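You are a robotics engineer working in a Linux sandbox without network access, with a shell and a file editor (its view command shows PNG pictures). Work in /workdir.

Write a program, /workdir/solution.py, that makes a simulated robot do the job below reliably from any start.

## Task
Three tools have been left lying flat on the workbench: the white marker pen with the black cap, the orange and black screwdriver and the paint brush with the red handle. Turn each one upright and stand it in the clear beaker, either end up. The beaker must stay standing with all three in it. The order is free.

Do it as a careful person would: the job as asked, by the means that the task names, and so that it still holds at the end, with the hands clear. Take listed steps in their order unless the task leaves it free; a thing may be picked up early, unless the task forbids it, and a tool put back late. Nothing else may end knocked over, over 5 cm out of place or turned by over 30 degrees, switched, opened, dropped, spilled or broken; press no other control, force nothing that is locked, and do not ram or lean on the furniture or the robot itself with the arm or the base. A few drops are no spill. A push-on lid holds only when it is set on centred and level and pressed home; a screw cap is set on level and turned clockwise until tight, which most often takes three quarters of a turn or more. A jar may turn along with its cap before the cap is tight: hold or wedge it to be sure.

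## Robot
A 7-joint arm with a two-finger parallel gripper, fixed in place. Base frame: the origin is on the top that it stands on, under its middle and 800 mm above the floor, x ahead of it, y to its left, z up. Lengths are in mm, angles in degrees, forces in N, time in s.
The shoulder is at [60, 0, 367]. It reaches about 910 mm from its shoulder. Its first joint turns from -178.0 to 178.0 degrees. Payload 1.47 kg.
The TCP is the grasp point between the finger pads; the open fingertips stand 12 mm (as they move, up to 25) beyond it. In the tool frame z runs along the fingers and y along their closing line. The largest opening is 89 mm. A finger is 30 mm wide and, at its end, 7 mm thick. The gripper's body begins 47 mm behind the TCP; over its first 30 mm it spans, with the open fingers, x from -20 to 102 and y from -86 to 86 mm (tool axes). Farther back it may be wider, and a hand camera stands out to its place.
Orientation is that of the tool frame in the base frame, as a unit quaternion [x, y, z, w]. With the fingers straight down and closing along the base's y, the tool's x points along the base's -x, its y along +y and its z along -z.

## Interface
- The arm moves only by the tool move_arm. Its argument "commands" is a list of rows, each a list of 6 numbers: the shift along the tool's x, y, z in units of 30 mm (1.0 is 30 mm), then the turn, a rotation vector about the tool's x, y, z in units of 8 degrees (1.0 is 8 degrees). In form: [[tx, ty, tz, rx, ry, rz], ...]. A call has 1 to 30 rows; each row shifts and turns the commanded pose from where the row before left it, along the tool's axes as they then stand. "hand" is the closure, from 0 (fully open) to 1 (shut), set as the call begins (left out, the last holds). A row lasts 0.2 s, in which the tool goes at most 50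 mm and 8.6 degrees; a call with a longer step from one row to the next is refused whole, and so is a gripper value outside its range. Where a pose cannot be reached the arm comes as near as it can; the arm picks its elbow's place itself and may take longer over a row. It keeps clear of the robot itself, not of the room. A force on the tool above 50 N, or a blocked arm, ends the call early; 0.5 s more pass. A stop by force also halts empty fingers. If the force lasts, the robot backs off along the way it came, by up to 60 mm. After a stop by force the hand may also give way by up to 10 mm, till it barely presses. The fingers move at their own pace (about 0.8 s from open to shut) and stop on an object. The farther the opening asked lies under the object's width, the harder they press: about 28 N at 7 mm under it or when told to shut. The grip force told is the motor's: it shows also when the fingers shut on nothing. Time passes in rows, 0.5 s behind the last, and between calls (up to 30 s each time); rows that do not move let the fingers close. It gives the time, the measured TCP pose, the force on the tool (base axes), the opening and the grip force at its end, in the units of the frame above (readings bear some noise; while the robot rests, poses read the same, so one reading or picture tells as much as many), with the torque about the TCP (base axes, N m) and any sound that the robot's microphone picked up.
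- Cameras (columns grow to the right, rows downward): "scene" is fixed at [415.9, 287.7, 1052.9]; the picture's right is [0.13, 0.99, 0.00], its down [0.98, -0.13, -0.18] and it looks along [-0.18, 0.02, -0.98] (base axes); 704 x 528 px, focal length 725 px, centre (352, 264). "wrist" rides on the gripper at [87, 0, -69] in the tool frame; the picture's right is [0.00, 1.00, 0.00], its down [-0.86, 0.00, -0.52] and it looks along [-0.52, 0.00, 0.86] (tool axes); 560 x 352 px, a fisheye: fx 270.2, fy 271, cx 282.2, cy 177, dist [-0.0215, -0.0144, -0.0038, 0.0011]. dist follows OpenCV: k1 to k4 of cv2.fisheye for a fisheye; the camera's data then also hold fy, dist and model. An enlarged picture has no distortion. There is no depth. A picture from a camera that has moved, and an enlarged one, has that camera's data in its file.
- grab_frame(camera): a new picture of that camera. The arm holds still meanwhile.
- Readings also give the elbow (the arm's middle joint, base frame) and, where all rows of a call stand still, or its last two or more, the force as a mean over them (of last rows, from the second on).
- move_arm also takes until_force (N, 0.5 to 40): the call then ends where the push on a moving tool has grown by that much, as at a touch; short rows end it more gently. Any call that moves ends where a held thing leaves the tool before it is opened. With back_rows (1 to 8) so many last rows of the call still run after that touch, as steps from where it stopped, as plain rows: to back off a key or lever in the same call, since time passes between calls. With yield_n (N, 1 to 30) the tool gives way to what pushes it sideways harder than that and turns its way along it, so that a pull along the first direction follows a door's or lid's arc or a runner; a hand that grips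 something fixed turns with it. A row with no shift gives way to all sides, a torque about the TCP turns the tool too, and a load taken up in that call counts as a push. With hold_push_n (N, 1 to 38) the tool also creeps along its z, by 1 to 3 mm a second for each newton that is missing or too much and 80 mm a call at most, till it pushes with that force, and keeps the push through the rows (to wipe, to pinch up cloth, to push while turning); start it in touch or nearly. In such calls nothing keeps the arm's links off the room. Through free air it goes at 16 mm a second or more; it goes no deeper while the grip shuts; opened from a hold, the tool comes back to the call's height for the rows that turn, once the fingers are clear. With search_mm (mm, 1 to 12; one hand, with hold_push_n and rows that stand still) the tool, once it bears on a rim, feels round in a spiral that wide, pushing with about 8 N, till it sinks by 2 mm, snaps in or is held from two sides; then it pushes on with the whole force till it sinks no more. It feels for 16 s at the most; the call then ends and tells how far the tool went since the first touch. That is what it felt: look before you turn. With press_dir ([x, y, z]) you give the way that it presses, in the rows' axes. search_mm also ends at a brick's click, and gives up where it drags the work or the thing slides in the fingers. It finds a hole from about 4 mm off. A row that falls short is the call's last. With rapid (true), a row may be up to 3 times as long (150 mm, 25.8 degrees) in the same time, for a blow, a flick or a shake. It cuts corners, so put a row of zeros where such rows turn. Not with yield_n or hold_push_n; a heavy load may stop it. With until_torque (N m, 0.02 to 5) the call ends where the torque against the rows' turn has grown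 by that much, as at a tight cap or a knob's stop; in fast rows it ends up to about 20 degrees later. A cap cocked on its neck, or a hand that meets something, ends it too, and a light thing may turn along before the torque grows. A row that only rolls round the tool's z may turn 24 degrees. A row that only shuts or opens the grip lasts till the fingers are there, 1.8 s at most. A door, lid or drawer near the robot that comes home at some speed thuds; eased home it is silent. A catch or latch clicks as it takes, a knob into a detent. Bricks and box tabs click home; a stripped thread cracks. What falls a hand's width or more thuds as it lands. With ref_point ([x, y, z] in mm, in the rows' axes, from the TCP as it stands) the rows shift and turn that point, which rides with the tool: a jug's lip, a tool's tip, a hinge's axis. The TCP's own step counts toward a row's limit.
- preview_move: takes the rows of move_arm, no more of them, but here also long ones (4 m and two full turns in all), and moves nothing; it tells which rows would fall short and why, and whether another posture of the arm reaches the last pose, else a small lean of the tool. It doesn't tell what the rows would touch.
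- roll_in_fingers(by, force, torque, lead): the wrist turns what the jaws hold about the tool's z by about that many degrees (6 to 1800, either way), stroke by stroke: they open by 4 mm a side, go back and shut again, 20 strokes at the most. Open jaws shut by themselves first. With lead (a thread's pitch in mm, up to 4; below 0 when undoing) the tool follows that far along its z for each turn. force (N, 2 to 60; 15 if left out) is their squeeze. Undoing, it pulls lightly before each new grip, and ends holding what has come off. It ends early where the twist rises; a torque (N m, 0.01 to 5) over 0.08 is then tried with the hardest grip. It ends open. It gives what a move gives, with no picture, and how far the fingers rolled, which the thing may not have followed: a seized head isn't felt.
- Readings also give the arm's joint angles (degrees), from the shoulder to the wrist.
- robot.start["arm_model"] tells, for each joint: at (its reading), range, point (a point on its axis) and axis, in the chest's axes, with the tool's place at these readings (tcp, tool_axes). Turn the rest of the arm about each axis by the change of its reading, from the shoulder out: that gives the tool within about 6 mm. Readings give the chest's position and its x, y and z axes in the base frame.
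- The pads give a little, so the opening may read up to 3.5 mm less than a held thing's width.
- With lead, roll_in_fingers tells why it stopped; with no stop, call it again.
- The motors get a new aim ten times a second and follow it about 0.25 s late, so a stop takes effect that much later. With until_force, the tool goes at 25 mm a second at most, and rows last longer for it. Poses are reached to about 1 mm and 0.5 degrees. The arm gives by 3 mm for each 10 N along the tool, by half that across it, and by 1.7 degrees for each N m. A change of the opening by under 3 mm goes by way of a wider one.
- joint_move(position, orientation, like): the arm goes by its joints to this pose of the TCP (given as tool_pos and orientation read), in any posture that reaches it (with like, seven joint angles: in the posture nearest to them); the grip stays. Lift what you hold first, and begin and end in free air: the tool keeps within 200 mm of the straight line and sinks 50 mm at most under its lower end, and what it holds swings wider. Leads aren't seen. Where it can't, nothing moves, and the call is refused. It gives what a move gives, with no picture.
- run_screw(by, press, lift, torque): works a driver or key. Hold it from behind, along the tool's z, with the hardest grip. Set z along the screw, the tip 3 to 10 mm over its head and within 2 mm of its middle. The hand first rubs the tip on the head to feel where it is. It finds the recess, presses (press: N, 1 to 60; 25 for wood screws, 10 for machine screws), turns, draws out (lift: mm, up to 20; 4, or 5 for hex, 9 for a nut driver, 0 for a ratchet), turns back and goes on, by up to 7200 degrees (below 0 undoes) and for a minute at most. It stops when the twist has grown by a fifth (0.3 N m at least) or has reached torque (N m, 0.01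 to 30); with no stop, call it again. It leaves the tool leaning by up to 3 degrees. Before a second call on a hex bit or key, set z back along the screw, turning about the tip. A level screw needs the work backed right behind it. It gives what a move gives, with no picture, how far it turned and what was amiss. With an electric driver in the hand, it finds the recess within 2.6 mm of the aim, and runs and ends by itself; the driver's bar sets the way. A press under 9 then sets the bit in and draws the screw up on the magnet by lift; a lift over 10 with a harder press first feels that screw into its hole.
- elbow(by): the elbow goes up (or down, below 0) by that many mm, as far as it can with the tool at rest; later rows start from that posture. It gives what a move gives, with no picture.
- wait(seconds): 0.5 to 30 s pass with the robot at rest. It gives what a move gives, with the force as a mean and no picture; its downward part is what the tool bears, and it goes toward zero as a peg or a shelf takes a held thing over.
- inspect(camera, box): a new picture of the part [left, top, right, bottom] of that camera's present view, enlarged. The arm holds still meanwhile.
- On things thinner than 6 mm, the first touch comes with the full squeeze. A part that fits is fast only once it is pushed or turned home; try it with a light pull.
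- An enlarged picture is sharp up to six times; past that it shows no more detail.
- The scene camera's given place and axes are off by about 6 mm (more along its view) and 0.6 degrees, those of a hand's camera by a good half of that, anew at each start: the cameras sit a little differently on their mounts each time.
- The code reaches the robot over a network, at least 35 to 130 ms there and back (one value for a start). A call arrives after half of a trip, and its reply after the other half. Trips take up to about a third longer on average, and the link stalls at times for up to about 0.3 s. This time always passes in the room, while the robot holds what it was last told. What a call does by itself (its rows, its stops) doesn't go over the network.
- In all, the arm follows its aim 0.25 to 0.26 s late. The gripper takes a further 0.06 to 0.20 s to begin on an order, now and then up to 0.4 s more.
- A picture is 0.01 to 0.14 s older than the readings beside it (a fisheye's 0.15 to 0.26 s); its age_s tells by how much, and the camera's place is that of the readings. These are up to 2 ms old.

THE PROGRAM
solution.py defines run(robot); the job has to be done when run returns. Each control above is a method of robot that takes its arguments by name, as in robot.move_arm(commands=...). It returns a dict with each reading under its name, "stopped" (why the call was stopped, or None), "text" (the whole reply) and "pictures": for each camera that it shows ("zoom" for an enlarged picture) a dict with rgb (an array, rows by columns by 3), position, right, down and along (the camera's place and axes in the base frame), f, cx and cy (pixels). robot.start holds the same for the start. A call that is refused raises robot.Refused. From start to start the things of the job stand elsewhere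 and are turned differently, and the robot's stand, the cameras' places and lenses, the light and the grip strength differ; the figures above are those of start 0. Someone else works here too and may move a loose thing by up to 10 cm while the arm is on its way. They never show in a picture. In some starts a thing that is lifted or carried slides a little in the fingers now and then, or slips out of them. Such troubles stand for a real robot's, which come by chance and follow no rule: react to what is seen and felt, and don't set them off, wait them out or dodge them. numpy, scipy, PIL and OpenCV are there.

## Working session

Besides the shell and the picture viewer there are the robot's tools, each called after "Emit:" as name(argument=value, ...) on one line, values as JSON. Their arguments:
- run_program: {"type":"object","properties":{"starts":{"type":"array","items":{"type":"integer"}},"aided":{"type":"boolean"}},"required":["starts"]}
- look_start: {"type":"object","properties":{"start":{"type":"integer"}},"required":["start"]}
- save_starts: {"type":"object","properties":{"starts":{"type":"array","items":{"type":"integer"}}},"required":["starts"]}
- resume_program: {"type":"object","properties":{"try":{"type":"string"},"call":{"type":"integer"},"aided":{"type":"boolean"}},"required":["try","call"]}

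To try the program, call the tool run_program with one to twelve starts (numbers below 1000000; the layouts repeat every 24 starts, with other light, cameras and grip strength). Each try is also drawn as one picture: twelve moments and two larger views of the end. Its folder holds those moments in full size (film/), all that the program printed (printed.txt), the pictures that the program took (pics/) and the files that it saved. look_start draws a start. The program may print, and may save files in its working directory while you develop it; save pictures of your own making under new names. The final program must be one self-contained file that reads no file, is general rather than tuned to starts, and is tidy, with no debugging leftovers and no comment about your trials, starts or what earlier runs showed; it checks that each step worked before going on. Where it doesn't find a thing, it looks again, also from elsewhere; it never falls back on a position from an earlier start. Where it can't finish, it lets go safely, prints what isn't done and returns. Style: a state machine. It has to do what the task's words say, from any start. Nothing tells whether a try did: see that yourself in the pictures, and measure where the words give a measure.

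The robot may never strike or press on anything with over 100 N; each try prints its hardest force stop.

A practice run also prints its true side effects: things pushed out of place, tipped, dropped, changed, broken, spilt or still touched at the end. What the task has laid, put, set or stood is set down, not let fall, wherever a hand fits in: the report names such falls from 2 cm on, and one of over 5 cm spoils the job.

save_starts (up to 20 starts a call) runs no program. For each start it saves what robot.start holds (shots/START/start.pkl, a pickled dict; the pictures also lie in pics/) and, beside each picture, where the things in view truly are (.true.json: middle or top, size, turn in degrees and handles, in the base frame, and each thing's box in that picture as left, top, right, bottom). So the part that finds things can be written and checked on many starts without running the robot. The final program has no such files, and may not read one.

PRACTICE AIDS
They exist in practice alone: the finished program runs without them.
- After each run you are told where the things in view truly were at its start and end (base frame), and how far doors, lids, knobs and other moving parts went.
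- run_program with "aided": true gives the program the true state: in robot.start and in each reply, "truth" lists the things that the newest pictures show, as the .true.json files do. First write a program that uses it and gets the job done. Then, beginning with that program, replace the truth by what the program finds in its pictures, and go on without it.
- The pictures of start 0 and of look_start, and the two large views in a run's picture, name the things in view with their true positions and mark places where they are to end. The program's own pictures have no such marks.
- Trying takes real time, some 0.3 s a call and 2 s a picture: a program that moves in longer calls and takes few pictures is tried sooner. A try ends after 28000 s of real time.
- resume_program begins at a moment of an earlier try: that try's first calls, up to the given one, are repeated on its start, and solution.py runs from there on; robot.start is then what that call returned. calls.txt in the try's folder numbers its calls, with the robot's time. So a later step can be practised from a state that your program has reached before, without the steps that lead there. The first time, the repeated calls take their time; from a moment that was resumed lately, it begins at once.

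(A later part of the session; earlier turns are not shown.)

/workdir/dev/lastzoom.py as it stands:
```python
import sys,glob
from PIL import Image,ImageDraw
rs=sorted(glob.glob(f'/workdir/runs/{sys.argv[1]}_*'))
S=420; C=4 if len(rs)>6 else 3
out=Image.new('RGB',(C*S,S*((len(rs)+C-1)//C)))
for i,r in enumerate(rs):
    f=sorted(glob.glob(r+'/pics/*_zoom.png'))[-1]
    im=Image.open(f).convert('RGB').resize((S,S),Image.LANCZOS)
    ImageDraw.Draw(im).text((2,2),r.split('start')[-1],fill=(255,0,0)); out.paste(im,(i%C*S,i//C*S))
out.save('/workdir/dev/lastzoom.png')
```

View /workdir/dev/lastzoom.png

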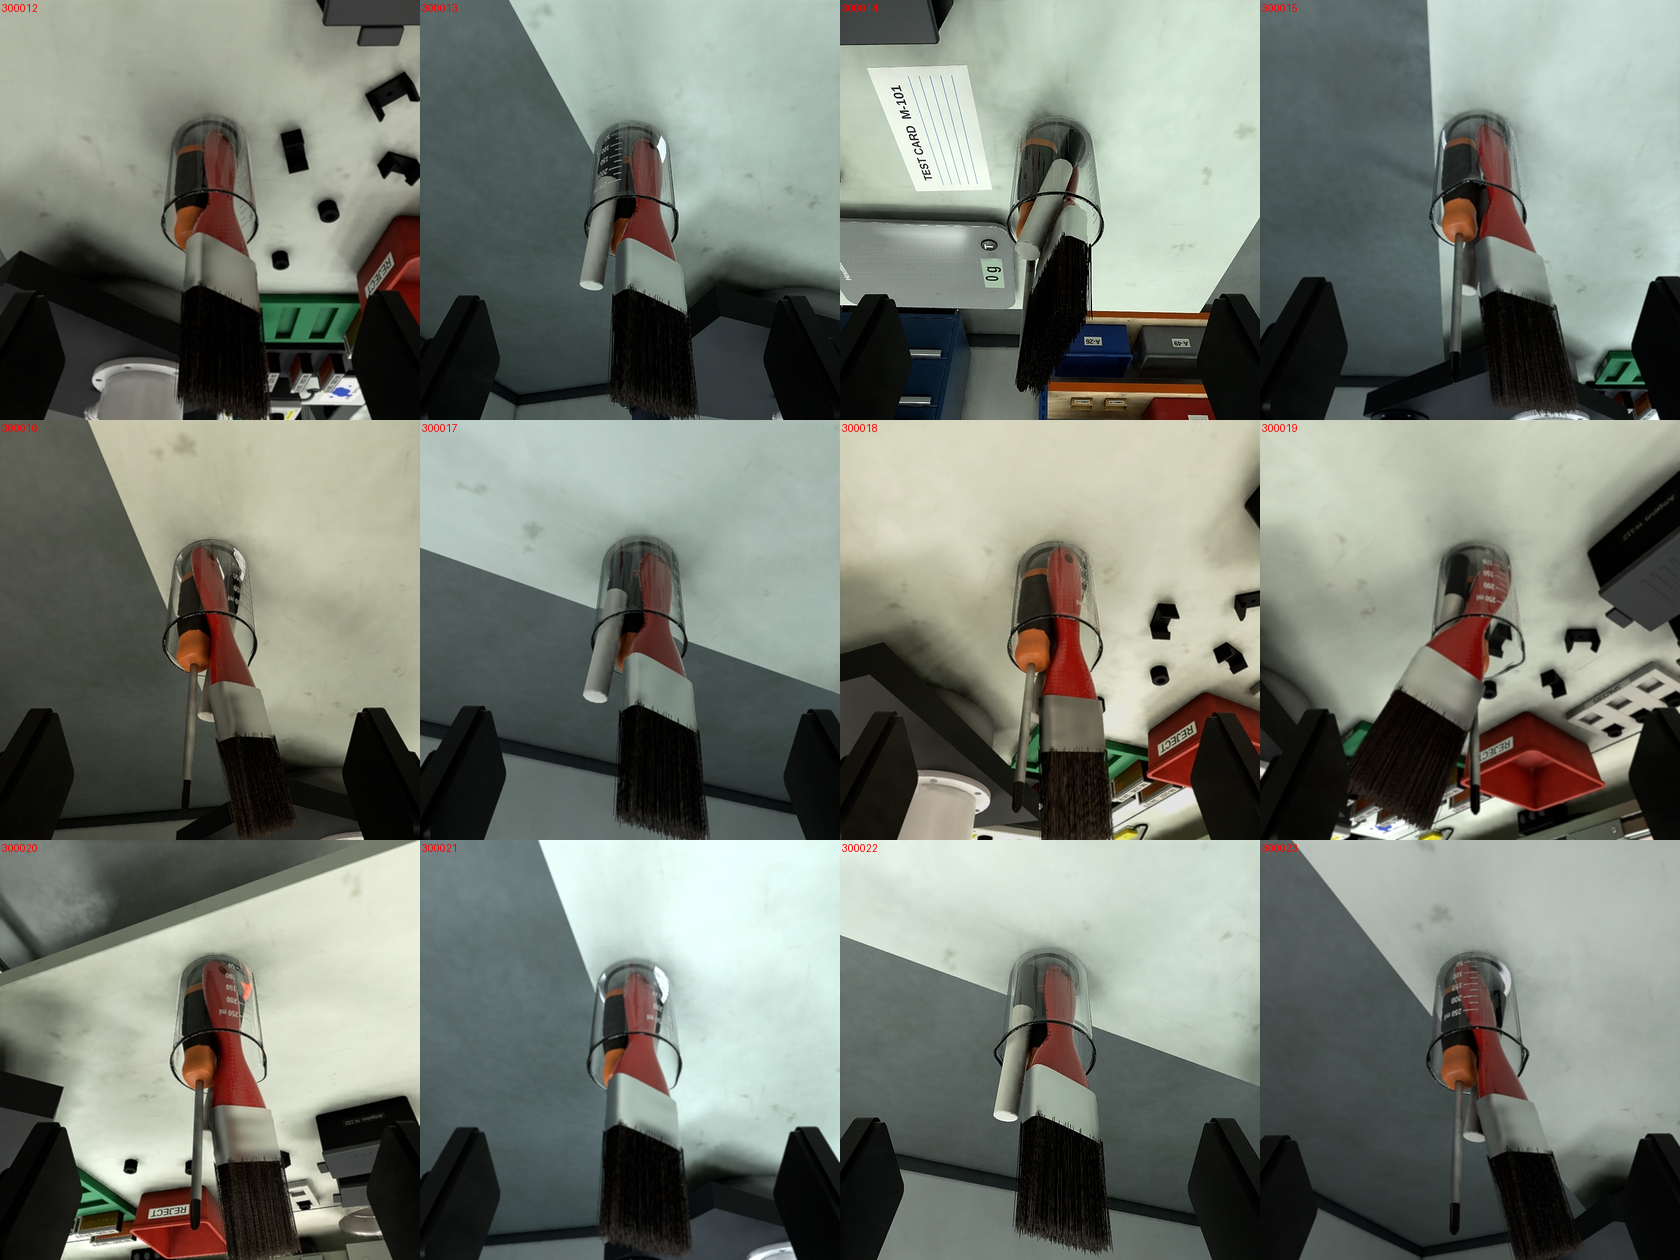

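View /workdir/runs/038_start300023/film.png

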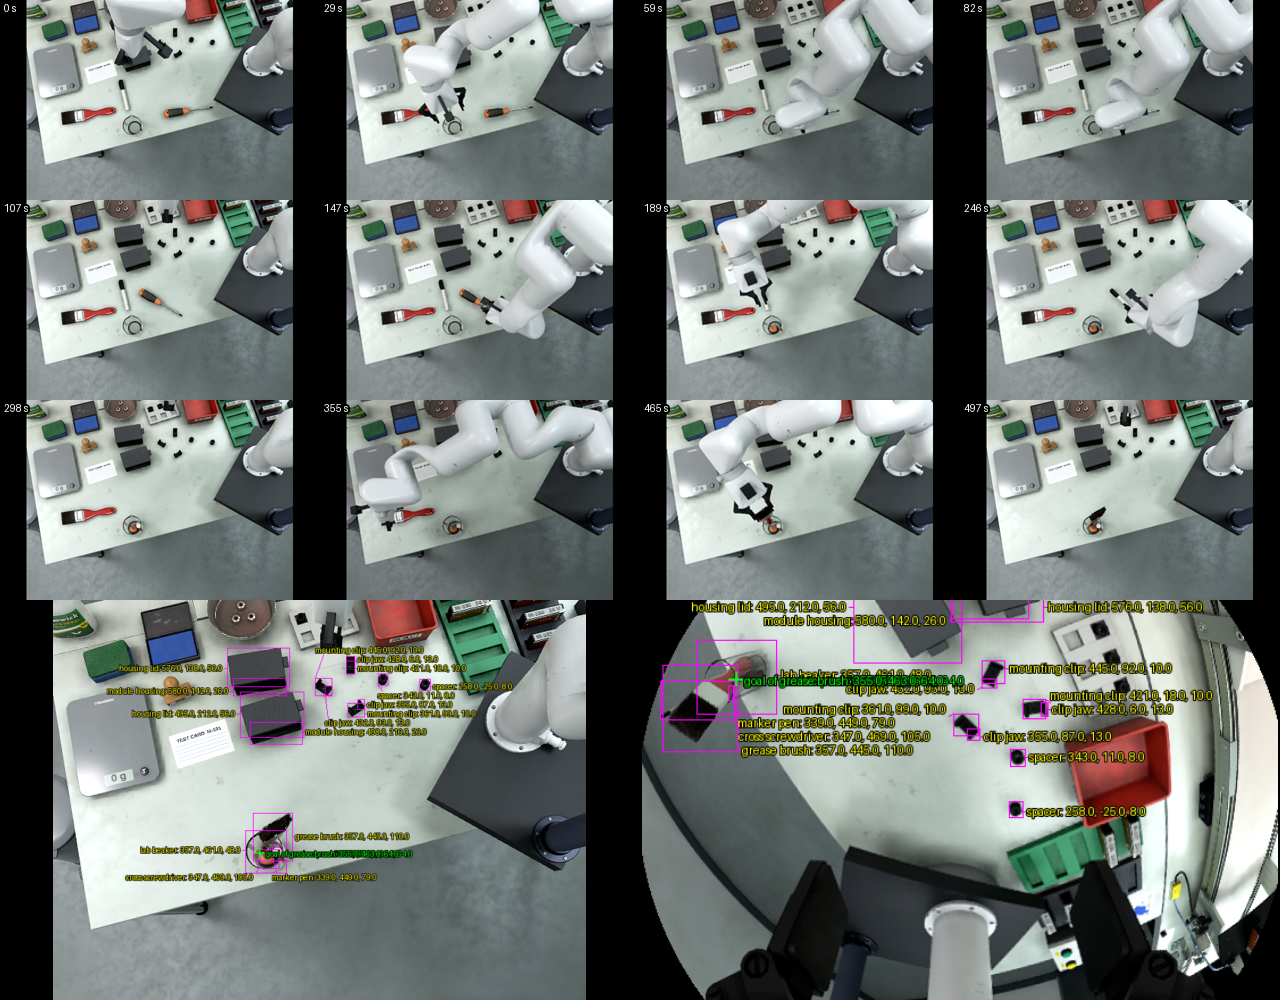

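Emit:
run_program(starts=[400012,400016,400024,512356,512360,512368,733204,733208,733216,900004,900008,900016], aided=false)

```text
start 400012: the program ran to its end; ended at 229 s after 140 calls; force stops 0; side effects: none; picture: runs/039_start400012/film.png
truly, at the start (base frame, mm): marker pen middle [340.0, -424.0, 8.0], turned 135.0 degrees; lab beaker middle [199.0, -324.0, 48.0], turned 74.0 degrees; cross screwdriver middle [152.0, -169.0, 15.0], turned 30.0 degrees; grease brush middle [508.0, -441.0, 8.0], turned -143.0 degrees; housing lid middle [176.0, -459.0, 56.0], turned 138.0 degrees; marker cap middle [304.0, -462.0, 8.0], turned 135.0 degrees; module housing middle [180.0, -463.0, 26.0], turned 138.0 degrees; test card middle [297.0, -573.0, 0.0], turned 139.0 degrees; housing lid middle [103.0, -540.0, 56.0], turned 130.0 degrees; parts scale tare button middle [411.0, -636.0, 19.0], slid to -0.0 (shut 0.0, open 2.0); mounting clip middle [64.0, -325.0, 10.0], turned 155.0 degrees; clip jaw middle [58.0, -396.0, 13.0], turned to -0.0 degrees (shut 0.0, open 20.0); module housing middle [106.0, -544.0, 26.0], turned 130.0 degrees; mounting clip middle [57.0, -410.0, 10.0], turned 85.0 degrees; clip jaw middle [51.0, -319.0, 13.0], turned to -0.0 degrees (shut 0.0, open 20.0); rubber stamp middle [230.0, -675.0, 39.0], turned 145.0 degrees
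truly, at the end (base frame, mm): marker pen middle [196.0, -301.0, 79.0], turned -152.0 degrees; lab beaker middle [199.0, -324.0, 48.0], turned 73.0 degrees; cross screwdriver middle [188.0, -322.0, 106.0], turned -7.0 degrees; grease brush middle [193.0, -341.0, 109.0], turned -145.0 degrees; housing lid middle [176.0, -459.0, 56.0], turned 138.0 degrees; clip jaw middle [58.0, -396.0, 13.0], turned to -0.0 degrees (shut 0.0, open 20.0); clip jaw middle [51.0, -319.0, 13.0], turned to -0.0 degrees (shut 0.0, open 20.0); housing lid middle [103.0, -540.0, 56.0], turned 130.0 degrees; mounting clip middle [64.0, -325.0, 10.0], turned 155.0 degrees; mounting clip middle [57.0, -410.0, 10.0], turned 85.0 degrees; clip jaw middle [-30.0, -392.0, 13.0], turned to -0.0 degrees (shut 0.0, open 20.0); mounting clip middle [-18.0, -385.0, 10.0], turned -150.0 degrees; spacer middle [-25.0, -308.0, 8.0], turned 175.0 degrees; module housing middle [180.0, -463.0, 26.0], turned 138.0 degrees; module housing middle [106.0, -544.0, 26.0], turned 130.0 degrees; spacer middle [-60.0, -223.0, 8.0], turned 135.0 degrees
truly, parts that move: parts scale tare button slides from 0 (shut) to 2 (open) mm: -0 at the start, -0 to -0 on the way, -0 at the end; clip jaw turns from 0 (shut) to 20 (open) degrees: -0 at the start, -0 to -0 on the way, -0 at the end; clip jaw turns from 0 (shut) to 20 (open) degrees: -0 at the start, -0 to -0 on the way, -0 at the end; clip jaw turns from 0 (shut) to 20 (open) degrees: -0 at the start, -0 to -0 on the way, -0 at the end; clip jaw turns from 0 (shut) to 20 (open) degrees: -0 at the start, -0 to -0 on the way, -0 at the end

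start 400016: the program ran to its end; ended at 299 s after 189 calls; force stops 0; side effects: none; picture: runs/039_start400016/film.png
truly, at the start (base frame, mm): marker pen middle [540.0, -59.0, 8.0], turned 180.0 degrees; lab beaker middle [405.0, -40.0, 48.0], turned 36.0 degrees; cross screwdriver middle [230.0, 40.0, 15.0], turned -86.0 degrees; grease brush middle [633.0, -35.0, 8.0], turned 83.0 degrees; housing lid middle [449.0, -200.0, 56.0], turned -177.0 degrees; module housing middle [455.0, -200.0, 26.0], turned -177.0 degrees; housing lid middle [454.0, -310.0, 56.0], turned 175.0 degrees; clip jaw middle [321.0, -240.0, 13.0], turned to -0.0 degrees (shut 0.0, open 20.0); clip jaw middle [262.0, -190.0, 13.0], turned to -0.0 degrees (shut 0.0, open 20.0); mounting clip middle [275.0, -185.0, 10.0], turned -160.0 degrees; mounting clip middle [330.0, -250.0, 10.0], turned 130.0 degrees; marker cap middle [541.0, -112.0, 8.0], turned -180.0 degrees; module housing middle [460.0, -310.0, 26.0], turned 175.0 degrees; mounting clip middle [260.0, -285.0, 10.0], turned -105.0 degrees; clip jaw middle [256.0, -298.0, 13.0], turned to -0.0 degrees (shut 0.0, open 20.0); spacer middle [200.0, -235.0, 8.0], turned -140.0 degrees
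truly, at the end (base frame, mm): marker pen middle [415.0, -20.0, 79.0], turned 177.0 degrees; lab beaker middle [405.0, -40.0, 48.0], turned 36.0 degrees; cross screwdriver middle [398.0, -33.0, 105.0], turned -31.0 degrees; grease brush middle [389.0, -51.0, 111.0], turned 168.0 degrees; housing lid middle [449.0, -200.0, 56.0], turned -177.0 degrees; housing lid middle [454.0, -310.0, 56.0], turned 175.0 degrees; clip jaw middle [321.0, -240.0, 13.0], turned to -0.0 degrees (shut 0.0, open 20.0); clip jaw middle [256.0, -298.0, 13.0], turned to -0.0 degrees (shut 0.0, open 20.0); mounting clip middle [330.0, -250.0, 10.0], turned 130.0 degrees; clip jaw middle [262.0, -190.0, 13.0], turned to -0.0 degrees (shut 0.0, open 20.0); mounting clip middle [260.0, -285.0, 10.0], turned -105.0 degrees; mounting clip middle [275.0, -185.0, 10.0], turned -160.0 degrees; spacer middle [200.0, -235.0, 8.0], turned -140.0 degrees; module housing middle [455.0, -200.0, 26.0], turned -177.0 degrees; module housing middle [460.0, -310.0, 26.0], turned 175.0 degrees; spacer tray middle [290.0, -400.0, 7.0], turned -176.0 degrees
truly, parts that move: clip jaw turns from 0 (shut) to 20 (open) degrees: -0 at the start, -0 to -0 on the way, -0 at the end; clip jaw turns from 0 (shut) to 20 (open) degrees: -0 at the start, -0 to -0 on the way, -0 at the end; clip jaw turns from 0 (shut) to 20 (open) degrees: -0 at the start, -0 to -0 on the way, -0 at the end; parts scale tare button slides from 0 (shut) to 2 (open) mm: -0 at the start, -0 to -0 on the way, -0 at the end; clip jaw turns from 0 (shut) to 20 (open) degrees: -0 at the start, -0 to -0 on the way, -0 at the end

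start 400024: the program ran to its end; ended at 371 s after 218 calls; force stops 0; side effects: none; picture: runs/039_start400024/film.png
truly, at the start (base frame, mm): marker pen middle [459.0, 375.0, 8.0], turned -135.0 degrees; lab beaker middle [327.0, 433.0, 48.0], turned 79.0 degrees; cross screwdriver middle [196.0, 211.0, 15.0], turned 69.0 degrees; grease brush middle [478.0, 533.0, 8.0], turned 168.0 degrees
truly, at the end (base frame, mm): marker pen middle [330.0, 455.0, 79.0], turned -154.0 degrees; lab beaker middle [328.0, 433.0, 48.0], turned 79.0 degrees; cross screwdriver middle [315.0, 439.0, 106.0], turned -16.0 degrees; grease brush middle [339.0, 448.0, 109.0], turned 79.0 degrees; marker cap middle [340.0, 451.0, 27.0], turned -154.0 degrees
truly, parts that move: clip jaw turns from 0 (shut) to 20 (open) degrees: -0 at the start, -0 to -0 on the way, -0 at the end; clip jaw turns from 0 (shut) to 20 (open) degrees: -0 at the start, -0 to -0 on the way, -0 at the end; clip jaw turns from 0 (shut) to 20 (open) degrees: -0 at the start, -0 to -0 on the way, -0 at the end; parts scale tare button slides from 0 (shut) to 2 (open) mm: -0 at the start, -0 to -0 on the way, -0 at the end; clip jaw turns from 0 (shut) to 20 (open) degrees: -0 at the start, -0 to -0 on the way, -0 at the end
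The marker pen has slipped out of the fingers.

start 512356: the program ran to its end; ended at 228 s after 141 calls; force stops 0; side effects: none; picture: runs/039_start512356/film.png
truly, at the start (base frame, mm): marker pen middle [340.0, -424.0, 8.0], turned 135.0 degrees; lab beaker middle [199.0, -324.0, 48.0], turned 74.0 degrees; cross screwdriver middle [152.0, -169.0, 15.0], turned 30.0 degrees; grease brush middle [508.0, -441.0, 8.0], turned -143.0 degrees; housing lid middle [176.0, -459.0, 56.0], turned 138.0 degrees; marker cap middle [304.0, -462.0, 8.0], turned 135.0 degrees; module housing middle [180.0, -463.0, 26.0], turned 138.0 degrees; housing lid middle [103.0, -540.0, 56.0], turned 130.0 degrees; test card middle [297.0, -573.0, 0.0], turned 139.0 degrees; module housing middle [106.0, -544.0, 26.0], turned 130.0 degrees; rubber stamp middle [230.0, -675.0, 39.0], turned 145.0 degrees; parts scale tare button middle [411.0, -636.0, 19.0], slid to -0.0 (shut 0.0, open 2.0); clip jaw middle [58.0, -396.0, 13.0], turned to -0.0 degrees (shut 0.0, open 20.0); mounting clip middle [57.0, -410.0, 10.0], turned 85.0 degrees
truly, at the end (base frame, mm): marker pen middle [193.0, -302.0, 79.0], turned -145.0 degrees; lab beaker middle [197.0, -325.0, 48.0], turned 75.0 degrees; cross screwdriver middle [187.0, -325.0, 105.0], turned -10.0 degrees; grease brush middle [217.0, -320.0, 114.0], turned 73.0 degrees; housing lid middle [176.0, -459.0, 56.0], turned 138.0 degrees; clip jaw middle [58.0, -396.0, 13.0], turned to -0.0 degrees (shut 0.0, open 20.0); clip jaw middle [51.0, -319.0, 13.0], turned to -0.0 degrees (shut 0.0, open 20.0); mounting clip middle [64.0, -325.0, 10.0], turned 155.0 degrees; clip jaw middle [-30.0, -392.0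, 13.0], turned to -0.0 degrees (shut 0.0, open 20.0); housing lid middle [103.0, -540.0, 56.0], turned 130.0 degrees; mounting clip middle [57.0, -410.0, 10.0], turned 85.0 degrees; mounting clip middle [-18.0, -385.0, 10.0], turned -150.0 degrees; spacer middle [-25.0, -308.0, 8.0], turned 175.0 degrees; module housing middle [180.0, -463.0, 26.0], turned 138.0 degrees; module housing middle [106.0, -544.0, 26.0], turned 130.0 degrees; spacer middle [-60.0, -223.0, 8.0], turned 135.0 degrees
truly, parts that move: parts scale tare button slides from 0 (shut) to 2 (open) mm: -0 at the start, -0 to -0 on the way, -0 at the end; clip jaw turns from 0 (shut) to 20 (open) degrees: -0 at the start, -0 to -0 on the way, -0 at the end; clip jaw turns from 0 (shut) to 20 (open) degrees: -0 at the start, -0 to -0 on the way, -0 at the end; clip jaw turns from 0 (shut) to 20 (open) degrees: -0 at the start, -0 to -0 on the way, -0 at the end; clip jaw turns from 0 (shut) to 20 (open) degrees: -0 at the start, -0 to -0 on the way, -0 at the end

start 512360: the program ran to its end; ended at 322 s after 196 calls; force stops 0; side effects: none; picture: runs/039_start512360/film.png
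truly, at the start (base frame, mm): marker pen middle [540.0, -59.0, 8.0], turned 180.0 degrees; lab beaker middle [405.0, -40.0, 48.0], turned 36.0 degrees; cross screwdriver middle [230.0, 40.0, 15.0], turned -86.0 degrees; grease brush middle [633.0, -35.0, 8.0], turned 83.0 degrees; housing lid middle [454.0, -310.0, 56.0], turned 175.0 degrees; housing lid middle [449.0, -200.0, 56.0], turned -177.0 degrees; clip jaw middle [321.0, -240.0, 13.0], turned to -0.0 degrees (shut 0.0, open 20.0); mounting clip middle [330.0, -250.0, 10.0], turned 130.0 degrees; clip jaw middle [256.0, -298.0, 13.0], turned to -0.0 degrees (shut 0.0, open 20.0); module housing middle [460.0, -310.0, 26.0], turned 175.0 degrees; mounting clip middle [260.0, -285.0, 10.0], turned -105.0 degrees; clip jaw middle [262.0, -190.0, 13.0], turned to -0.0 degrees (shut 0.0, open 20.0); spacer middle [337.0, -420.0, 13.0], turned -100.0 degrees; module housing middle [455.0, -200.0, 26.0], turned -177.0 degrees; mounting clip middle [275.0, -185.0, 10.0], turned -160.0 degrees; spacer middle [291.0, -423.0, 13.0], turned -60.0 degrees
truly, at the end (base frame, mm): marker pen middle [424.0, -26.0, 79.0], turned 132.0 degrees; lab beaker middle [404.0, -39.0, 48.0], turned 37.0 degrees; cross screwdriver middle [403.0, -27.0, 105.0], turned -64.0 degrees; grease brush middle [388.0, -51.0, 113.0], turned 169.0 degrees; clip jaw middle [256.0, -298.0, 13.0], turned to -0.0 degrees (shut 0.0, open 20.0); mounting clip middle [260.0, -285.0, 10.0], turned -105.0 degrees; clip jaw middle [321.0, -240.0, 13.0], turned to -0.0 degrees (shut 0.0, open 20.0); spacer middle [200.0, -235.0, 8.0], turned -140.0 degrees; reject bin middle [130.0, -380.0, 33.0], turned 177.0 degrees; spacer middle [246.0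, -426.0, 13.0], turned -20.0 degrees; clip jaw middle [262.0, -190.0, 13.0], turned to -0.0 degrees (shut 0.0, open 20.0); spacer middle [291.0, -423.0, 13.0], turned -60.0 degrees; mounting clip middle [330.0, -250.0, 10.0], turned 130.0 degrees; spacer tray middle [290.0, -400.0, 7.0], turned -176.0 degrees; housing lid middle [454.0, -310.0, 56.0], turned 175.0 degrees; spacer middle [337.0, -420.0, 13.0], turned -100.0 degrees
truly, parts that move: clip jaw turns from 0 (shut) to 20 (open) degrees: -0 at the start, -0 to -0 on the way, -0 at the end; clip jaw turns from 0 (shut) to 20 (open) degrees: -0 at the start, -0 to -0 on the way, -0 at the end; clip jaw turns from 0 (shut) to 20 (open) degrees: -0 at the start, -0 to -0 on the way, -0 at the end; parts scale tare button slides from 0 (shut) to 2 (open) mm: -0 at the start, -0 to -0 on the way, -0 at the end; clip jaw turns from 0 (shut) to 20 (open) degrees: -0 at the start, -0 to -0 on the way, -0 at the end

start 512368: the program ran to its end; ended at 288 s after 182 calls; force stops 0; side effects: none; picture: runs/039_start512368/film.png
truly, at the start (base frame, mm): marker pen middle [459.0, 376.0, 8.0], turned -135.0 degrees; lab beaker middle [327.0, 433.0, 48.0], turned 79.0 degrees; cross screwdriver middle [196.0, 211.0, 15.0], turned 69.0 degrees; grease brush middle [478.0, 533.0, 8.0], turned 168.0 degrees; housing lid middle [495.0, 212.0, 56.0], turned -132.0 degrees; housing lid middle [576.0, 138.0, 56.0], turned -140.0 degrees; clip jaw middle [432.0, 93.0, 13.0], turned to -0.0 degrees (shut 0.0, open 20.0); mounting clip middle [445.0, 92.0, 10.0], turned 175.0 degrees; module housing middle [498.0, 216.0, 26.0], turned -132.0 degrees; clip jaw middle [355.0, 87.0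, 13.0], turned to -0.0 degrees (shut 0.0, open 20.0); mounting clip middle [361.0, 99.0, 10.0], turned -115.0 degrees; clip jaw middle [428.0, 6.0, 13.0], turned to -0.0 degrees (shut 0.0, open 20.0); mounting clip middle [421.0, 18.0, 10.0], turned -60.0 degrees; module housing middle [580.0, 142.0, 26.0], turned -140.0 degrees; spacer middle [343.0, 11.0, 8.0], turned -95.0 degrees; spacer middle [571.0, -23.0, 13.0], turned -55.0 degrees
truly, at the end (base frame, mm): marker pen middle [334.0, 456.0, 79.0], turned -168.0 degrees; lab beaker middle [326.0, 433.0, 48.0], turned 80.0 degrees; cross screwdriver middle [318.0, 439.0, 105.0], turned -41.0 degrees; grease brush middle [336.0, 421.0, 114.0], turned 120.0 degrees; housing lid middle [495.0, 212.0, 56.0], turned -132.0 degrees; clip jaw middle [432.0, 93.0, 13.0], turned to -0.0 degrees (shut 0.0, open 20.0); housing lid middle [576.0, 138.0, 56.0], turned -140.0 degrees; clip jaw middle [355.0, 87.0, 13.0], turned to -0.0 degrees (shut 0.0, open 20.0); mounting clip middle [445.0, 92.0, 10.0], turned 175.0 degrees; clip jaw middle [428.0, 6.0, 13.0], turned to -0.0 degrees (shut 0.0, open 20.0); mounting clip middle [361.0, 99.0, 10.0], turned -115.0 degrees; mounting clip middle [421.0, 18.0, 10.0], turned -60.0 degrees; spacer middle [343.0, 11.0, 8.0], turned -95.0 degrees; module housing middle [498.0, 216.0, 26.0], turned -132.0 degrees; module housing middle [580.0, 142.0, 26.0], turned -140.0 degrees; spacer tray middle [523.0, -42.0, 7.0], turned -131.0 degrees
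truly, parts that move: clip jaw turns from 0 (shut) to 20 (open) degrees: -0 at the start, -0 to -0 on the way, -0 at the end; clip jaw turns from 0 (shut) to 20 (open) degrees: -0 at the start, -0 to -0 on the way, -0 at the end; clip jaw turns from 0 (shut) to 20 (open) degrees: -0 at the start, -0 to -0 on the way, -0 at the end; parts scale tare button slides from 0 (shut) to 2 (open) mm: -0 at the start, -0 to -0 on the way, -0 at the end; clip jaw turns from 0 (shut) to 20 (open) degrees: -0 at the start, -0 to -0 on the way, -0 at the end

start 733204: the program ran to its end; ended at 346 s after 211 calls; force stops 0; side effects: none; picture: runs/039_start733204/film.png
truly, at the start (base frame, mm): marker pen middle [340.0, -424.0, 8.0], turned 135.0 degrees; lab beaker middle [199.0, -324.0, 48.0], turned 74.0 degrees; cross screwdriver middle [152.0, -169.0, 15.0], turned 30.0 degrees; grease brush middle [508.0, -441.0, 8.0], turned -143.0 degrees; housing lid middle [103.0, -540.0, 56.0], turned 130.0 degrees; spacer middle [-58.0, -535.0, 13.0], turned -145.0 degrees; spacer middle [-93.0, -505.0, 13.0], turned -105.0 degrees; nut middle [-4.0, -631.0, 18.0], turned 160.0 degrees; spacer tray middle [-78.0, -488.0, 7.0], turned 139.0 degrees; housing lid middle [176.0, -459.0, 56.0], turned 138.0 degrees; module housing middle [106.0, -544.0, 26.0], turned 130.0 degrees; spacer middle [-128.0, -475.0, 13.0], turned -65.0 degrees; nut middle [18.0, -658.0, 18.0], turned 135.0 degrees; clip jaw middle [-30.0, -392.0, 13.0], turned to -0.0 degrees (shut 0.0, open 20.0); nut middle [-16.0, -667.0, 18.0], turned -175.0 degrees; steel parts dish middle [-4.0, -654.0, 21.0], turned 135.0 degrees
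truly, at the end (base frame, mm): marker pen middle [220.0, -331.0, 79.0], turned 88.0 degrees; lab beaker middle [199.0, -324.0, 48.0], turned 74.0 degrees; cross screwdriver middle [206.0, -314.0, 105.0], turned -119.0 degrees; grease brush middle [185.0, -329.0, 114.0], turned 28.0 degrees
truly, parts that move: clip jaw turns from 0 (shut) to 20 (open) degrees: -0 at the start, -0 to -0 on the way, -0 at the end; clip jaw turns from 0 (shut) to 20 (open) degrees: -0 at the start, -0 to -0 on the way, -0 at the end; clip jaw turns from 0 (shut) to 20 (open) degrees: -0 at the start, -0 to -0 on the way, -0 at the end; clip jaw turns from 0 (shut) to 20 (open) degrees: -0 at the start, -0 to -0 on the way, -0 at the end; parts scale tare button slides from 0 (shut) to 2 (open) mm: -0 at the start, -0 to -0 on the way, -0 at the end
The screwdriver has slipped out of the fingers.

start 733208: the program ran to its end; ended at 317 s after 184 calls; force stops 0; side effects: none; picture: runs/039_start733208/film.png
truly, at the start (base frame, mm): marker pen middle [540.0, -59.0, 8.0], turned 180.0 degrees; lab beaker middle [405.0, -40.0, 48.0], turned 36.0 degrees; cross screwdriver middle [230.0, 40.0, 15.0], turned -86.0 degrees; grease brush middle [633.0, -35.0, 8.0], turned 83.0 degrees; housing lid middle [449.0, -200.0, 56.0], turned -177.0 degrees; housing lid middle [454.0, -310.0, 56.0], turned 175.0 degrees; module housing middle [455.0, -200.0, 26.0], turned -177.0 degrees; module housing middle [460.0, -310.0, 26.0], turned 175.0 degrees; clip jaw middle [321.0, -240.0, 13.0], turned to -0.0 degrees (shut 0.0, open 20.0); mounting clip middle [330.0, -250.0, 10.0], turned 130.0 degrees; clip jaw middle [262.0, -190.0, 13.0], turned to -0.0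 degrees (shut 0.0, open 20.0); mounting clip middle [275.0, -185.0, 10.0], turned -160.0 degrees; clip jaw middle [256.0, -298.0, 13.0], turned to -0.0 degrees (shut 0.0, open 20.0); mounting clip middle [260.0, -285.0, 10.0], turned -105.0 degrees; marker cap middle [541.0, -112.0, 8.0], turned -180.0 degrees; spacer middle [337.0, -420.0, 13.0], turned -100.0 degrees
truly, at the end (base frame, mm): marker pen middle [417.0, -56.0, 79.0], turned 77.0 degrees; lab beaker middle [403.0, -39.0, 48.0], turned 35.0 degrees; cross screwdriver middle [397.0, -45.0, 105.0], turned 56.0 degrees; grease brush middle [411.0, -12.0, 114.0], turned 63.0 degrees; housing lid middle [454.0, -310.0, 56.0], turned 175.0 degrees; housing lid middle [449.0, -200.0, 56.0], turned -177.0 degrees; clip jaw middle [321.0, -240.0, 13.0], turned to -0.0 degrees (shut 0.0, open 20.0); clip jaw middle [256.0, -298.0, 13.0], turned to -0.0 degrees (shut 0.0, open 20.0); mounting clip middle [330.0, -250.0, 10.0], turned 130.0 degrees; mounting clip middle [260.0, -285.0, 10.0], turned -105.0 degrees; clip jaw middle [262.0, -190.0, 13.0], turned to -0.0 degrees (shut 0.0, open 20.0); mounting clip middle [275.0, -185.0, 10.0], turned -160.0 degrees; spacer middle [200.0, -235.0, 8.0], turned -140.0 degrees; spacer tray middle [290.0, -400.0, 7.0], turned -176.0 degrees; module housing middle [460.0, -310.0, 26.0], turned 175.0 degrees; module housing middle [455.0, -200.0, 26.0], turned -177.0 degrees
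truly, parts that move: clip jaw turns from 0 (shut) to 20 (open) degrees: -0 at the start, -0 to -0 on the way, -0 at the end; clip jaw turns from 0 (shut) to 20 (open) degrees: -0 at the start, -0 to -0 on the way, -0 at the end; clip jaw turns from 0 (shut) to 20 (open) degrees: -0 at the start, -0 to -0 on the way, -0 at the end; parts scale tare button slides from 0 (shut) to 2 (open) mm: -0 at the start, -0 to -0 on the way, -0 at the end; clip jaw turns from 0 (shut) to 20 (open) degrees: -0 at the start, -0 to -0 on the way, -0 at the end
The marker pen has slipped out of the fingers.

start 733216: the program ran to its end; ended at 336 s after 209 calls; force stops 0; side effects: none; picture: runs/039_start733216/film.png
truly, at the start (base frame, mm): marker pen middle [459.0, 375.0, 8.0], turned -135.0 degrees; lab beaker middle [327.0, 433.0, 48.0], turned 79.0 degrees; cross screwdriver middle [196.0, 211.0, 15.0], turned 69.0 degrees; grease brush middle [478.0, 533.0, 8.0], turned 168.0 degrees
truly, at the end (base frame, mm): marker pen middle [332.0, 456.0, 79.0], turned -175.0 degrees; lab beaker middle [327.0, 434.0, 48.0], turned 80.0 degrees; cross screwdriver middle [318.0, 440.0, 105.0], turned -22.0 degrees; grease brush middle [337.0, 423.0, 114.0], turned 133.0 degrees; housing lid middle [495.0, 212.0, 56.0], turned -132.0 degrees; clip jaw middle [432.0, 93.0, 13.0], turned to -0.0 degrees (shut 0.0, open 20.0); housing lid middle [576.0, 138.0, 56.0], turned -140.0 degrees; mounting clip middle [361.0, 99.0, 10.0], turned -115.0 degrees; mounting clip middle [445.0, 92.0, 10.0], turned 175.0 degrees; clip jaw middle [428.0, 6.0, 13.0], turned to -0.0 degrees (shut 0.0, open 20.0); mounting clip middle [421.0, 18.0, 10.0], turned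 -60.0 degrees; spacer middle [343.0, 11.0, 8.0], turned -95.0 degrees; module housing middle [499.0, 216.0, 26.0], turned -132.0 degrees; spacer tray middle [523.0, -42.0, 7.0], turned -131.0 degrees; spacer middle [258.0, -25.0, 8.0], turned -135.0 degrees; spacer middle [571.0, -23.0, 13.0], turned -55.0 degrees
truly, parts that move: parts scale tare button slides from 0 (shut) to 2 (open) mm: -0 at the start, -0 to -0 on the way, -0 at the end; clip jaw turns from 0 (shut) to 20 (open) degrees: -0 at the start, -0 to -0 on the way, -0 at the end; clip jaw turns from 0 (shut) to 20 (open) degrees: -0 at the start, -0 to -0 on the way, -0 at the end; clip jaw turns from 0 (shut) to 20 (open) degrees: -0 at the start, -0 to -0 on the way, -0 at the end; clip jaw turns from 0 (shut) to 20 (open) degrees: -0 at the start, -0 to -0 on the way, -0 at the end
The screwdriver has slipped out of the fingers.

start 900004: the program ran to its end; ended at 229 s after 141 calls; force stops 0; side effects: none; picture: runs/039_start900004/film.png
truly, at the start (base frame, mm): marker pen middle [340.0, -424.0, 8.0], turned 135.0 degrees; lab beaker middle [199.0, -324.0, 48.0], turned 74.0 degrees; cross screwdriver middle [152.0, -169.0, 15.0], turned 30.0 degrees; grease brush middle [508.0, -441.0, 8.0], turned -143.0 degrees; housing lid middle [176.0, -459.0, 56.0], turned 138.0 degrees; marker cap middle [304.0, -462.0, 8.0], turned 135.0 degrees; module housing middle [180.0, -463.0, 26.0], turned 138.0 degrees; housing lid middle [103.0, -540.0, 56.0], turned 130.0 degrees
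truly, at the end (base frame, mm): marker pen middle [203.0, -302.0, 79.0], turned -169.0 degrees; lab beaker middle [197.0, -324.0, 48.0], turned 74.0 degrees; cross screwdriver middle [189.0, -320.0, 105.0], turned -27.0 degrees; grease brush middle [210.0, -337.0, 114.0], turned 128.0 degrees; housing lid middle [176.0, -459.0, 56.0], turned 138.0 degrees; clip jaw middle [58.0, -396.0, 13.0], turned to -0.0 degrees (shut 0.0, open 20.0); clip jaw middle [51.0, -319.0, 13.0], turned to -0.0 degrees (shut 0.0, open 20.0); housing lid middle [103.0, -540.0, 56.0], turned 130.0 degrees; mounting clip middle [64.0, -325.0, 10.0], turned 155.0 degrees; mounting clip middle [57.0, -410.0, 10.0], turned 85.0 degrees; marker cap middle [212.0, -307.0, 27.0], turned -169.0 degrees; clip jaw middle [-30.0, -392.0, 13.0], turned to -0.0 degrees (shut 0.0, open 20.0); mounting clip middle [-18.0, -385.0, 10.0], turned -150.0 degrees; module housing middle [180.0, -463.0, 26.0], turned 138.0 degrees; spacer middle [-25.0, -308.0, 8.0], turned 175.0 degrees; module housing middle [106.0, -544.0, 26.0], turned 130.0 degrees
truly, parts that move: clip jaw turns from 0 (shut) to 20 (open) degrees: -0 at the start, -0 to -0 on the way, -0 at the end; clip jaw turns from 0 (shut) to 20 (open) degrees: -0 at the start, -0 to -0 on the way, -0 at the end; clip jaw turns from 0 (shut) to 20 (open) degrees: -0 at the start, -0 to -0 on the way, -0 at the end; parts scale tare button slides from 0 (shut) to 2 (open) mm: -0 at the start, -0 to -0 on the way, -0 at the end; clip jaw turns from 0 (shut) to 20 (open) degrees: -0 at the start, -0 to -0 on the way, -0 at the end

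start 900008: the program ran to its end; ended at 270 s after 161 calls; force stops 0; side effects: none; picture: runs/039_start900008/film.png
truly, at the start (base frame, mm): marker pen middle [540.0, -59.0, 8.0], turned 180.0 degrees; lab beaker middle [405.0, -40.0, 48.0], turned 36.0 degrees; cross screwdriver middle [230.0, 40.0, 15.0], turned -86.0 degrees; grease brush middle [633.0, -35.0, 8.0], turned 83.0 degrees; housing lid middle [449.0, -200.0, 56.0], turned -177.0 degrees; housing lid middle [454.0, -310.0, 56.0], turned 175.0 degrees; module housing middle [455.0, -200.0, 26.0], turned -177.0 degrees; clip jaw middle [321.0, -240.0, 13.0], turned to -0.0 degrees (shut 0.0, open 20.0); module housing middle [460.0, -310.0, 26.0], turned 175.0 degrees; mounting clip middle [330.0, -250.0, 10.0], turned 130.0 degrees; mounting clip middle [275.0, -185.0, 10.0], turned -160.0 degrees; clip jaw middle [262.0, -190.0, 13.0], turned to -0.0 degrees (shut 0.0, open 20.0); clip jaw middle [256.0, -298.0, 13.0], turned to -0.0 degrees (shut 0.0, open 20.0); mounting clip middle [260.0, -285.0, 10.0], turned -105.0 degrees; marker cap middle [541.0, -112.0, 8.0], turned -180.0 degrees; spacer middle [337.0, -420.0, 13.0], turned -100.0 degrees
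truly, at the end (base frame, mm): marker pen middle [385.0, -46.0, 79.0], turned 117.0 degrees; lab beaker middle [405.0, -40.0, 48.0], turned 36.0 degrees; cross screwdriver middle [401.0, -31.0, 105.0], turned -57.0 degrees; grease brush middle [420.0, -48.0, 114.0], turned 142.0 degrees; housing lid middle [454.0, -310.0, 56.0], turned 175.0 degrees; housing lid middle [449.0, -200.0, 56.0], turned -177.0 degrees; clip jaw middle [321.0, -240.0, 13.0], turned to -0.0 degrees (shut 0.0, open 20.0); clip jaw middle [256.0, -298.0, 13.0], turned to -0.0 degrees (shut 0.0, open 20.0); mounting clip middle [330.0, -250.0, 10.0], turned 130.0 degrees; mounting clip middle [260.0, -285.0, 10.0], turned -105.0 degrees; clip jaw middle [262.0, -190.0, 13.0], turned to -0.0 degrees (shut 0.0, open 20.0); mounting clip middle [275.0, -185.0, 10.0], turned -160.0 degrees; spacer middle [200.0, -235.0, 8.0], turned -140.0 degrees; module housing middle [460.0, -310.0, 26.0], turned 175.0 degrees; module housing middle [455.0, -200.0, 26.0], turned -177.0 degrees; spacer tray middle [290.0, -400.0, 7.0], turned -176.0 degrees
truly, parts that move: clip jaw turns from 0 (shut) to 20 (open) degrees: -0 at the start, -0 to -0 on the way, -0 at the end; clip jaw turns from 0 (shut) to 20 (open) degrees: -0 at the start, -0 to -0 on the way, -0 at the end; clip jaw turns from 0 (shut) to 20 (open) degrees: -0 at the start, -0 to -0 on the way, -0 at the end; parts scale tare button slides from 0 (shut) to 2 (open) mm: -0 at the start, -0 to -0 on the way, -0 at the end; clip jaw turns from 0 (shut) to 20 (open) degrees: -0 at the start, -0 to -0 on the way, -0 at the end

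start 900016: the program ran to its end; ended at 408 s after 259 calls; force stops 0; side effects: none; picture: runs/039_start900016/film.png
truly, at the start (base frame, mm): marker pen middle [459.0, 376.0, 8.0], turned -135.0 degrees; lab beaker middle [327.0, 433.0, 48.0], turned 79.0 degrees; cross screwdriver middle [196.0, 211.0, 15.0], turned 69.0 degrees; grease brush middle [478.0, 533.0, 8.0], turned 168.0 degrees; housing lid middle [495.0, 212.0, 56.0], turned -132.0 degrees; marker cap middle [497.0, 339.0, 8.0], turned -135.0 degrees; module housing middle [498.0, 216.0, 26.0], turned -132.0 degrees; housing lid middle [576.0, 138.0, 56.0], turned -140.0 degrees; test card middle [608.0, 332.0, 0.0], turned -131.0 degrees; module housing middle [580.0, 142.0, 26.0], turned -140.0 degrees; clip jaw middle [432.0, 93.0, 13.0], turned to -0.0 degrees (shut 0.0, open 20.0); mounting clip middle [445.0, 92.0, 10.0], turned 175.0 degrees; mounting clip middle [361.0, 99.0, 10.0], turned -115.0 degrees; clip jaw middle [355.0, 87.0, 13.0], turned to -0.0 degrees (shut 0.0, open 20.0); rubber stamp middle [711.0, 265.0, 39.0], turned -125.0 degrees; parts scale tare button middle [671.0, 446.0, 19.0], slid to -0.0 (shut 0.0, open 2.0)
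truly, at the end (base frame, mm): marker pen middle [315.0, 417.0, 79.0], turned -60.0 degrees; lab beaker middle [327.0, 433.0, 48.0], turned 79.0 degrees; cross screwdriver middle [317.0, 439.0, 105.0], turned -17.0 degrees; grease brush middle [330.0, 418.0, 109.0], turned -105.0 degrees; housing lid middle [495.0, 212.0, 56.0], turned -132.0 degrees; clip jaw middle [432.0, 93.0, 13.0], turned to -0.0 degrees (shut 0.0, open 20.0); housing lid middle [576.0, 138.0, 56.0], turned -140.0 degrees; clip jaw middle [355.0, 87.0, 13.0], turned to -0.0 degrees (shut 0.0, open 20.0); mounting clip middle [361.0, 99.0, 10.0], turned -115.0 degrees; mounting clip middle [445.0, 92.0, 10.0], turned 175.0 degrees; clip jaw middle [428.0, 6.0, 13.0], turned to -0.0 degrees (shut 0.0, open 20.0); mounting clip middle [421.0, 18.0, 10.0], turned -60.0 degrees; module housing middle [498.0, 216.0, 26.0], turned -132.0 degrees; spacer middle [343.0, 11.0, 8.0], turned -95.0 degrees; module housing middle [580.0, 142.0, 26.0], turned -140.0 degrees; spacer middle [258.0, -25.0, 8.0], turned -135.0 degrees
truly, parts that move: clip jaw turns from 0 (shut) to 20 (open) degrees: -0 at the start, -0 to -0 on the way, -0 at the end; clip jaw turns from 0 (shut) to 20 (open) degrees: -0 at the start, -0 to -0 on the way, -0 at the end; parts scale tare button slides from 0 (shut) to 2 (open) mm: -0 at the start, -0 to -0 on the way, -0 at the end; clip jaw turns from 0 (shut) to 20 (open) degrees: -0 at the start, -0 to -0 on the way, -0 at the end; clip jaw turns from 0 (shut) to 20 (open) degrees: -0 at the start, -0 to -0 on the way, -0 at the end
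The marker pen has slipped out of the fingers.
The marker pen has slipped out of the fingers.
The marker pen has slipped out of the fingers.
```

```bash
cd /workdir && python dev/lastzoom.py 039; python -c "
import cv2; i=cv2.imread('dev/lastzoom.png'); cv2.imwrite('dev/lastzoom.png',cv2.resize(i,None,fx=.7,fy=.7,interpolation=cv2.INTER_AREA))"
echo slips: $(cat runs/03[789]_*/printed.txt | grep -c slipped) in $(grep -l slipped runs/03[789]_*/printed.txt | wc -l) tries; cat runs/03[789]_*/printed.txt | grep -v slipped | sort | uniq -c; cmp solution.py /tmp/solution_v3.py && echo unchanged; grep -n "#" solution.py | grep -i -c "trial\|try \|run \|start [0-9]"; head -20 solution.py
```

```text
slips: 19 in 11 tries
      1 The step 'approach' has failed: it found no way there; nothing moved
unchanged
0
"""Stand the screwdriver, the marker pen and the paint brush in the clear beaker.

Lengths are in mm and angles in degrees. A pose is a position and a 3x3 matrix of axes.
A tool's own frame has its origin at the foot (the end that goes down into the beaker),
x along the tool and y across its width, which is the line the fingers close on.
"""
from collections import Counter, namedtuple
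from copy import copy
from itertools import cycle, product

import cv2
import numpy as np
from scipy import ndimage
from scipy.optimize import least_squares
from scipy.spatial.transform import Rotation, Slerp

UP = np.array([0.0, 0.0, 1.0])
RED, ORANGE, DARK, LIGHT, LINE = range(5)    # what marks an edge; LINE is a thin dark line

Pose = namedtuple("Pose", "p R")
```

View /workdir/dev/lastzoom.png

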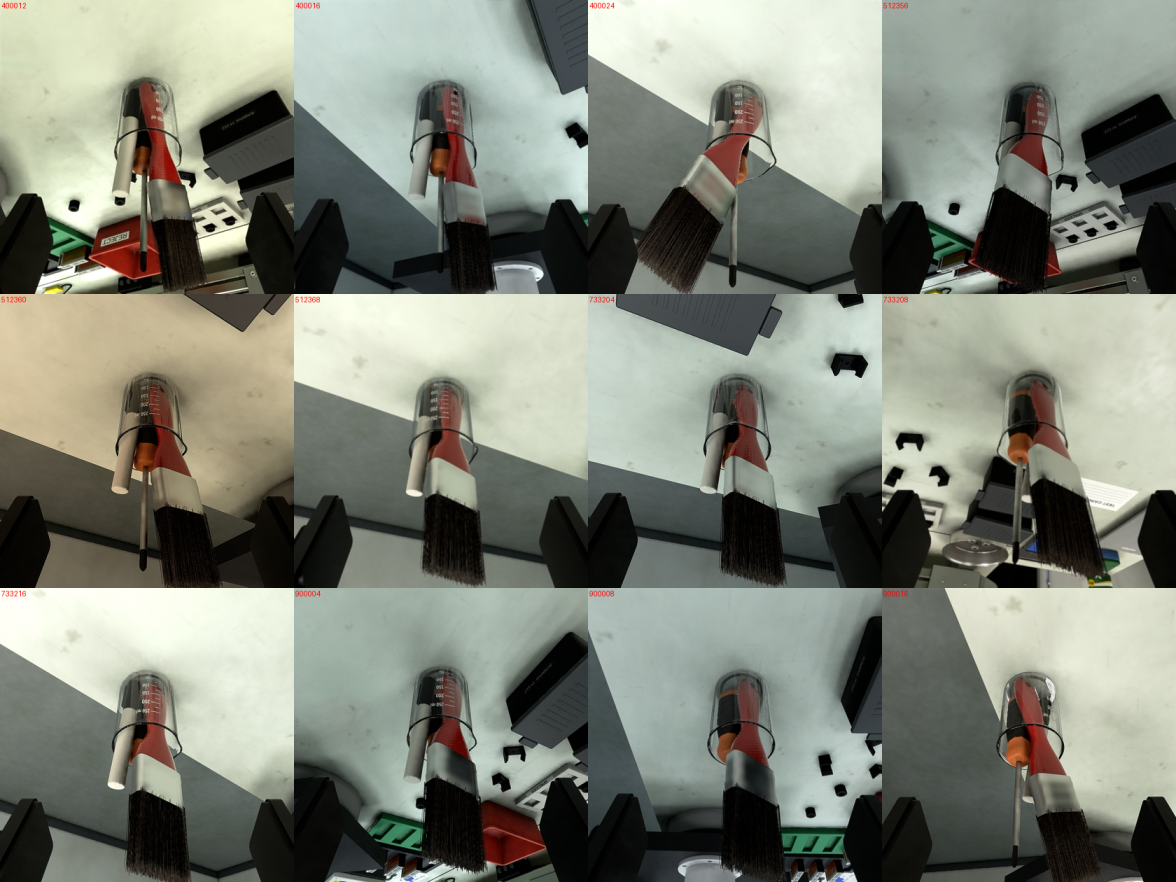

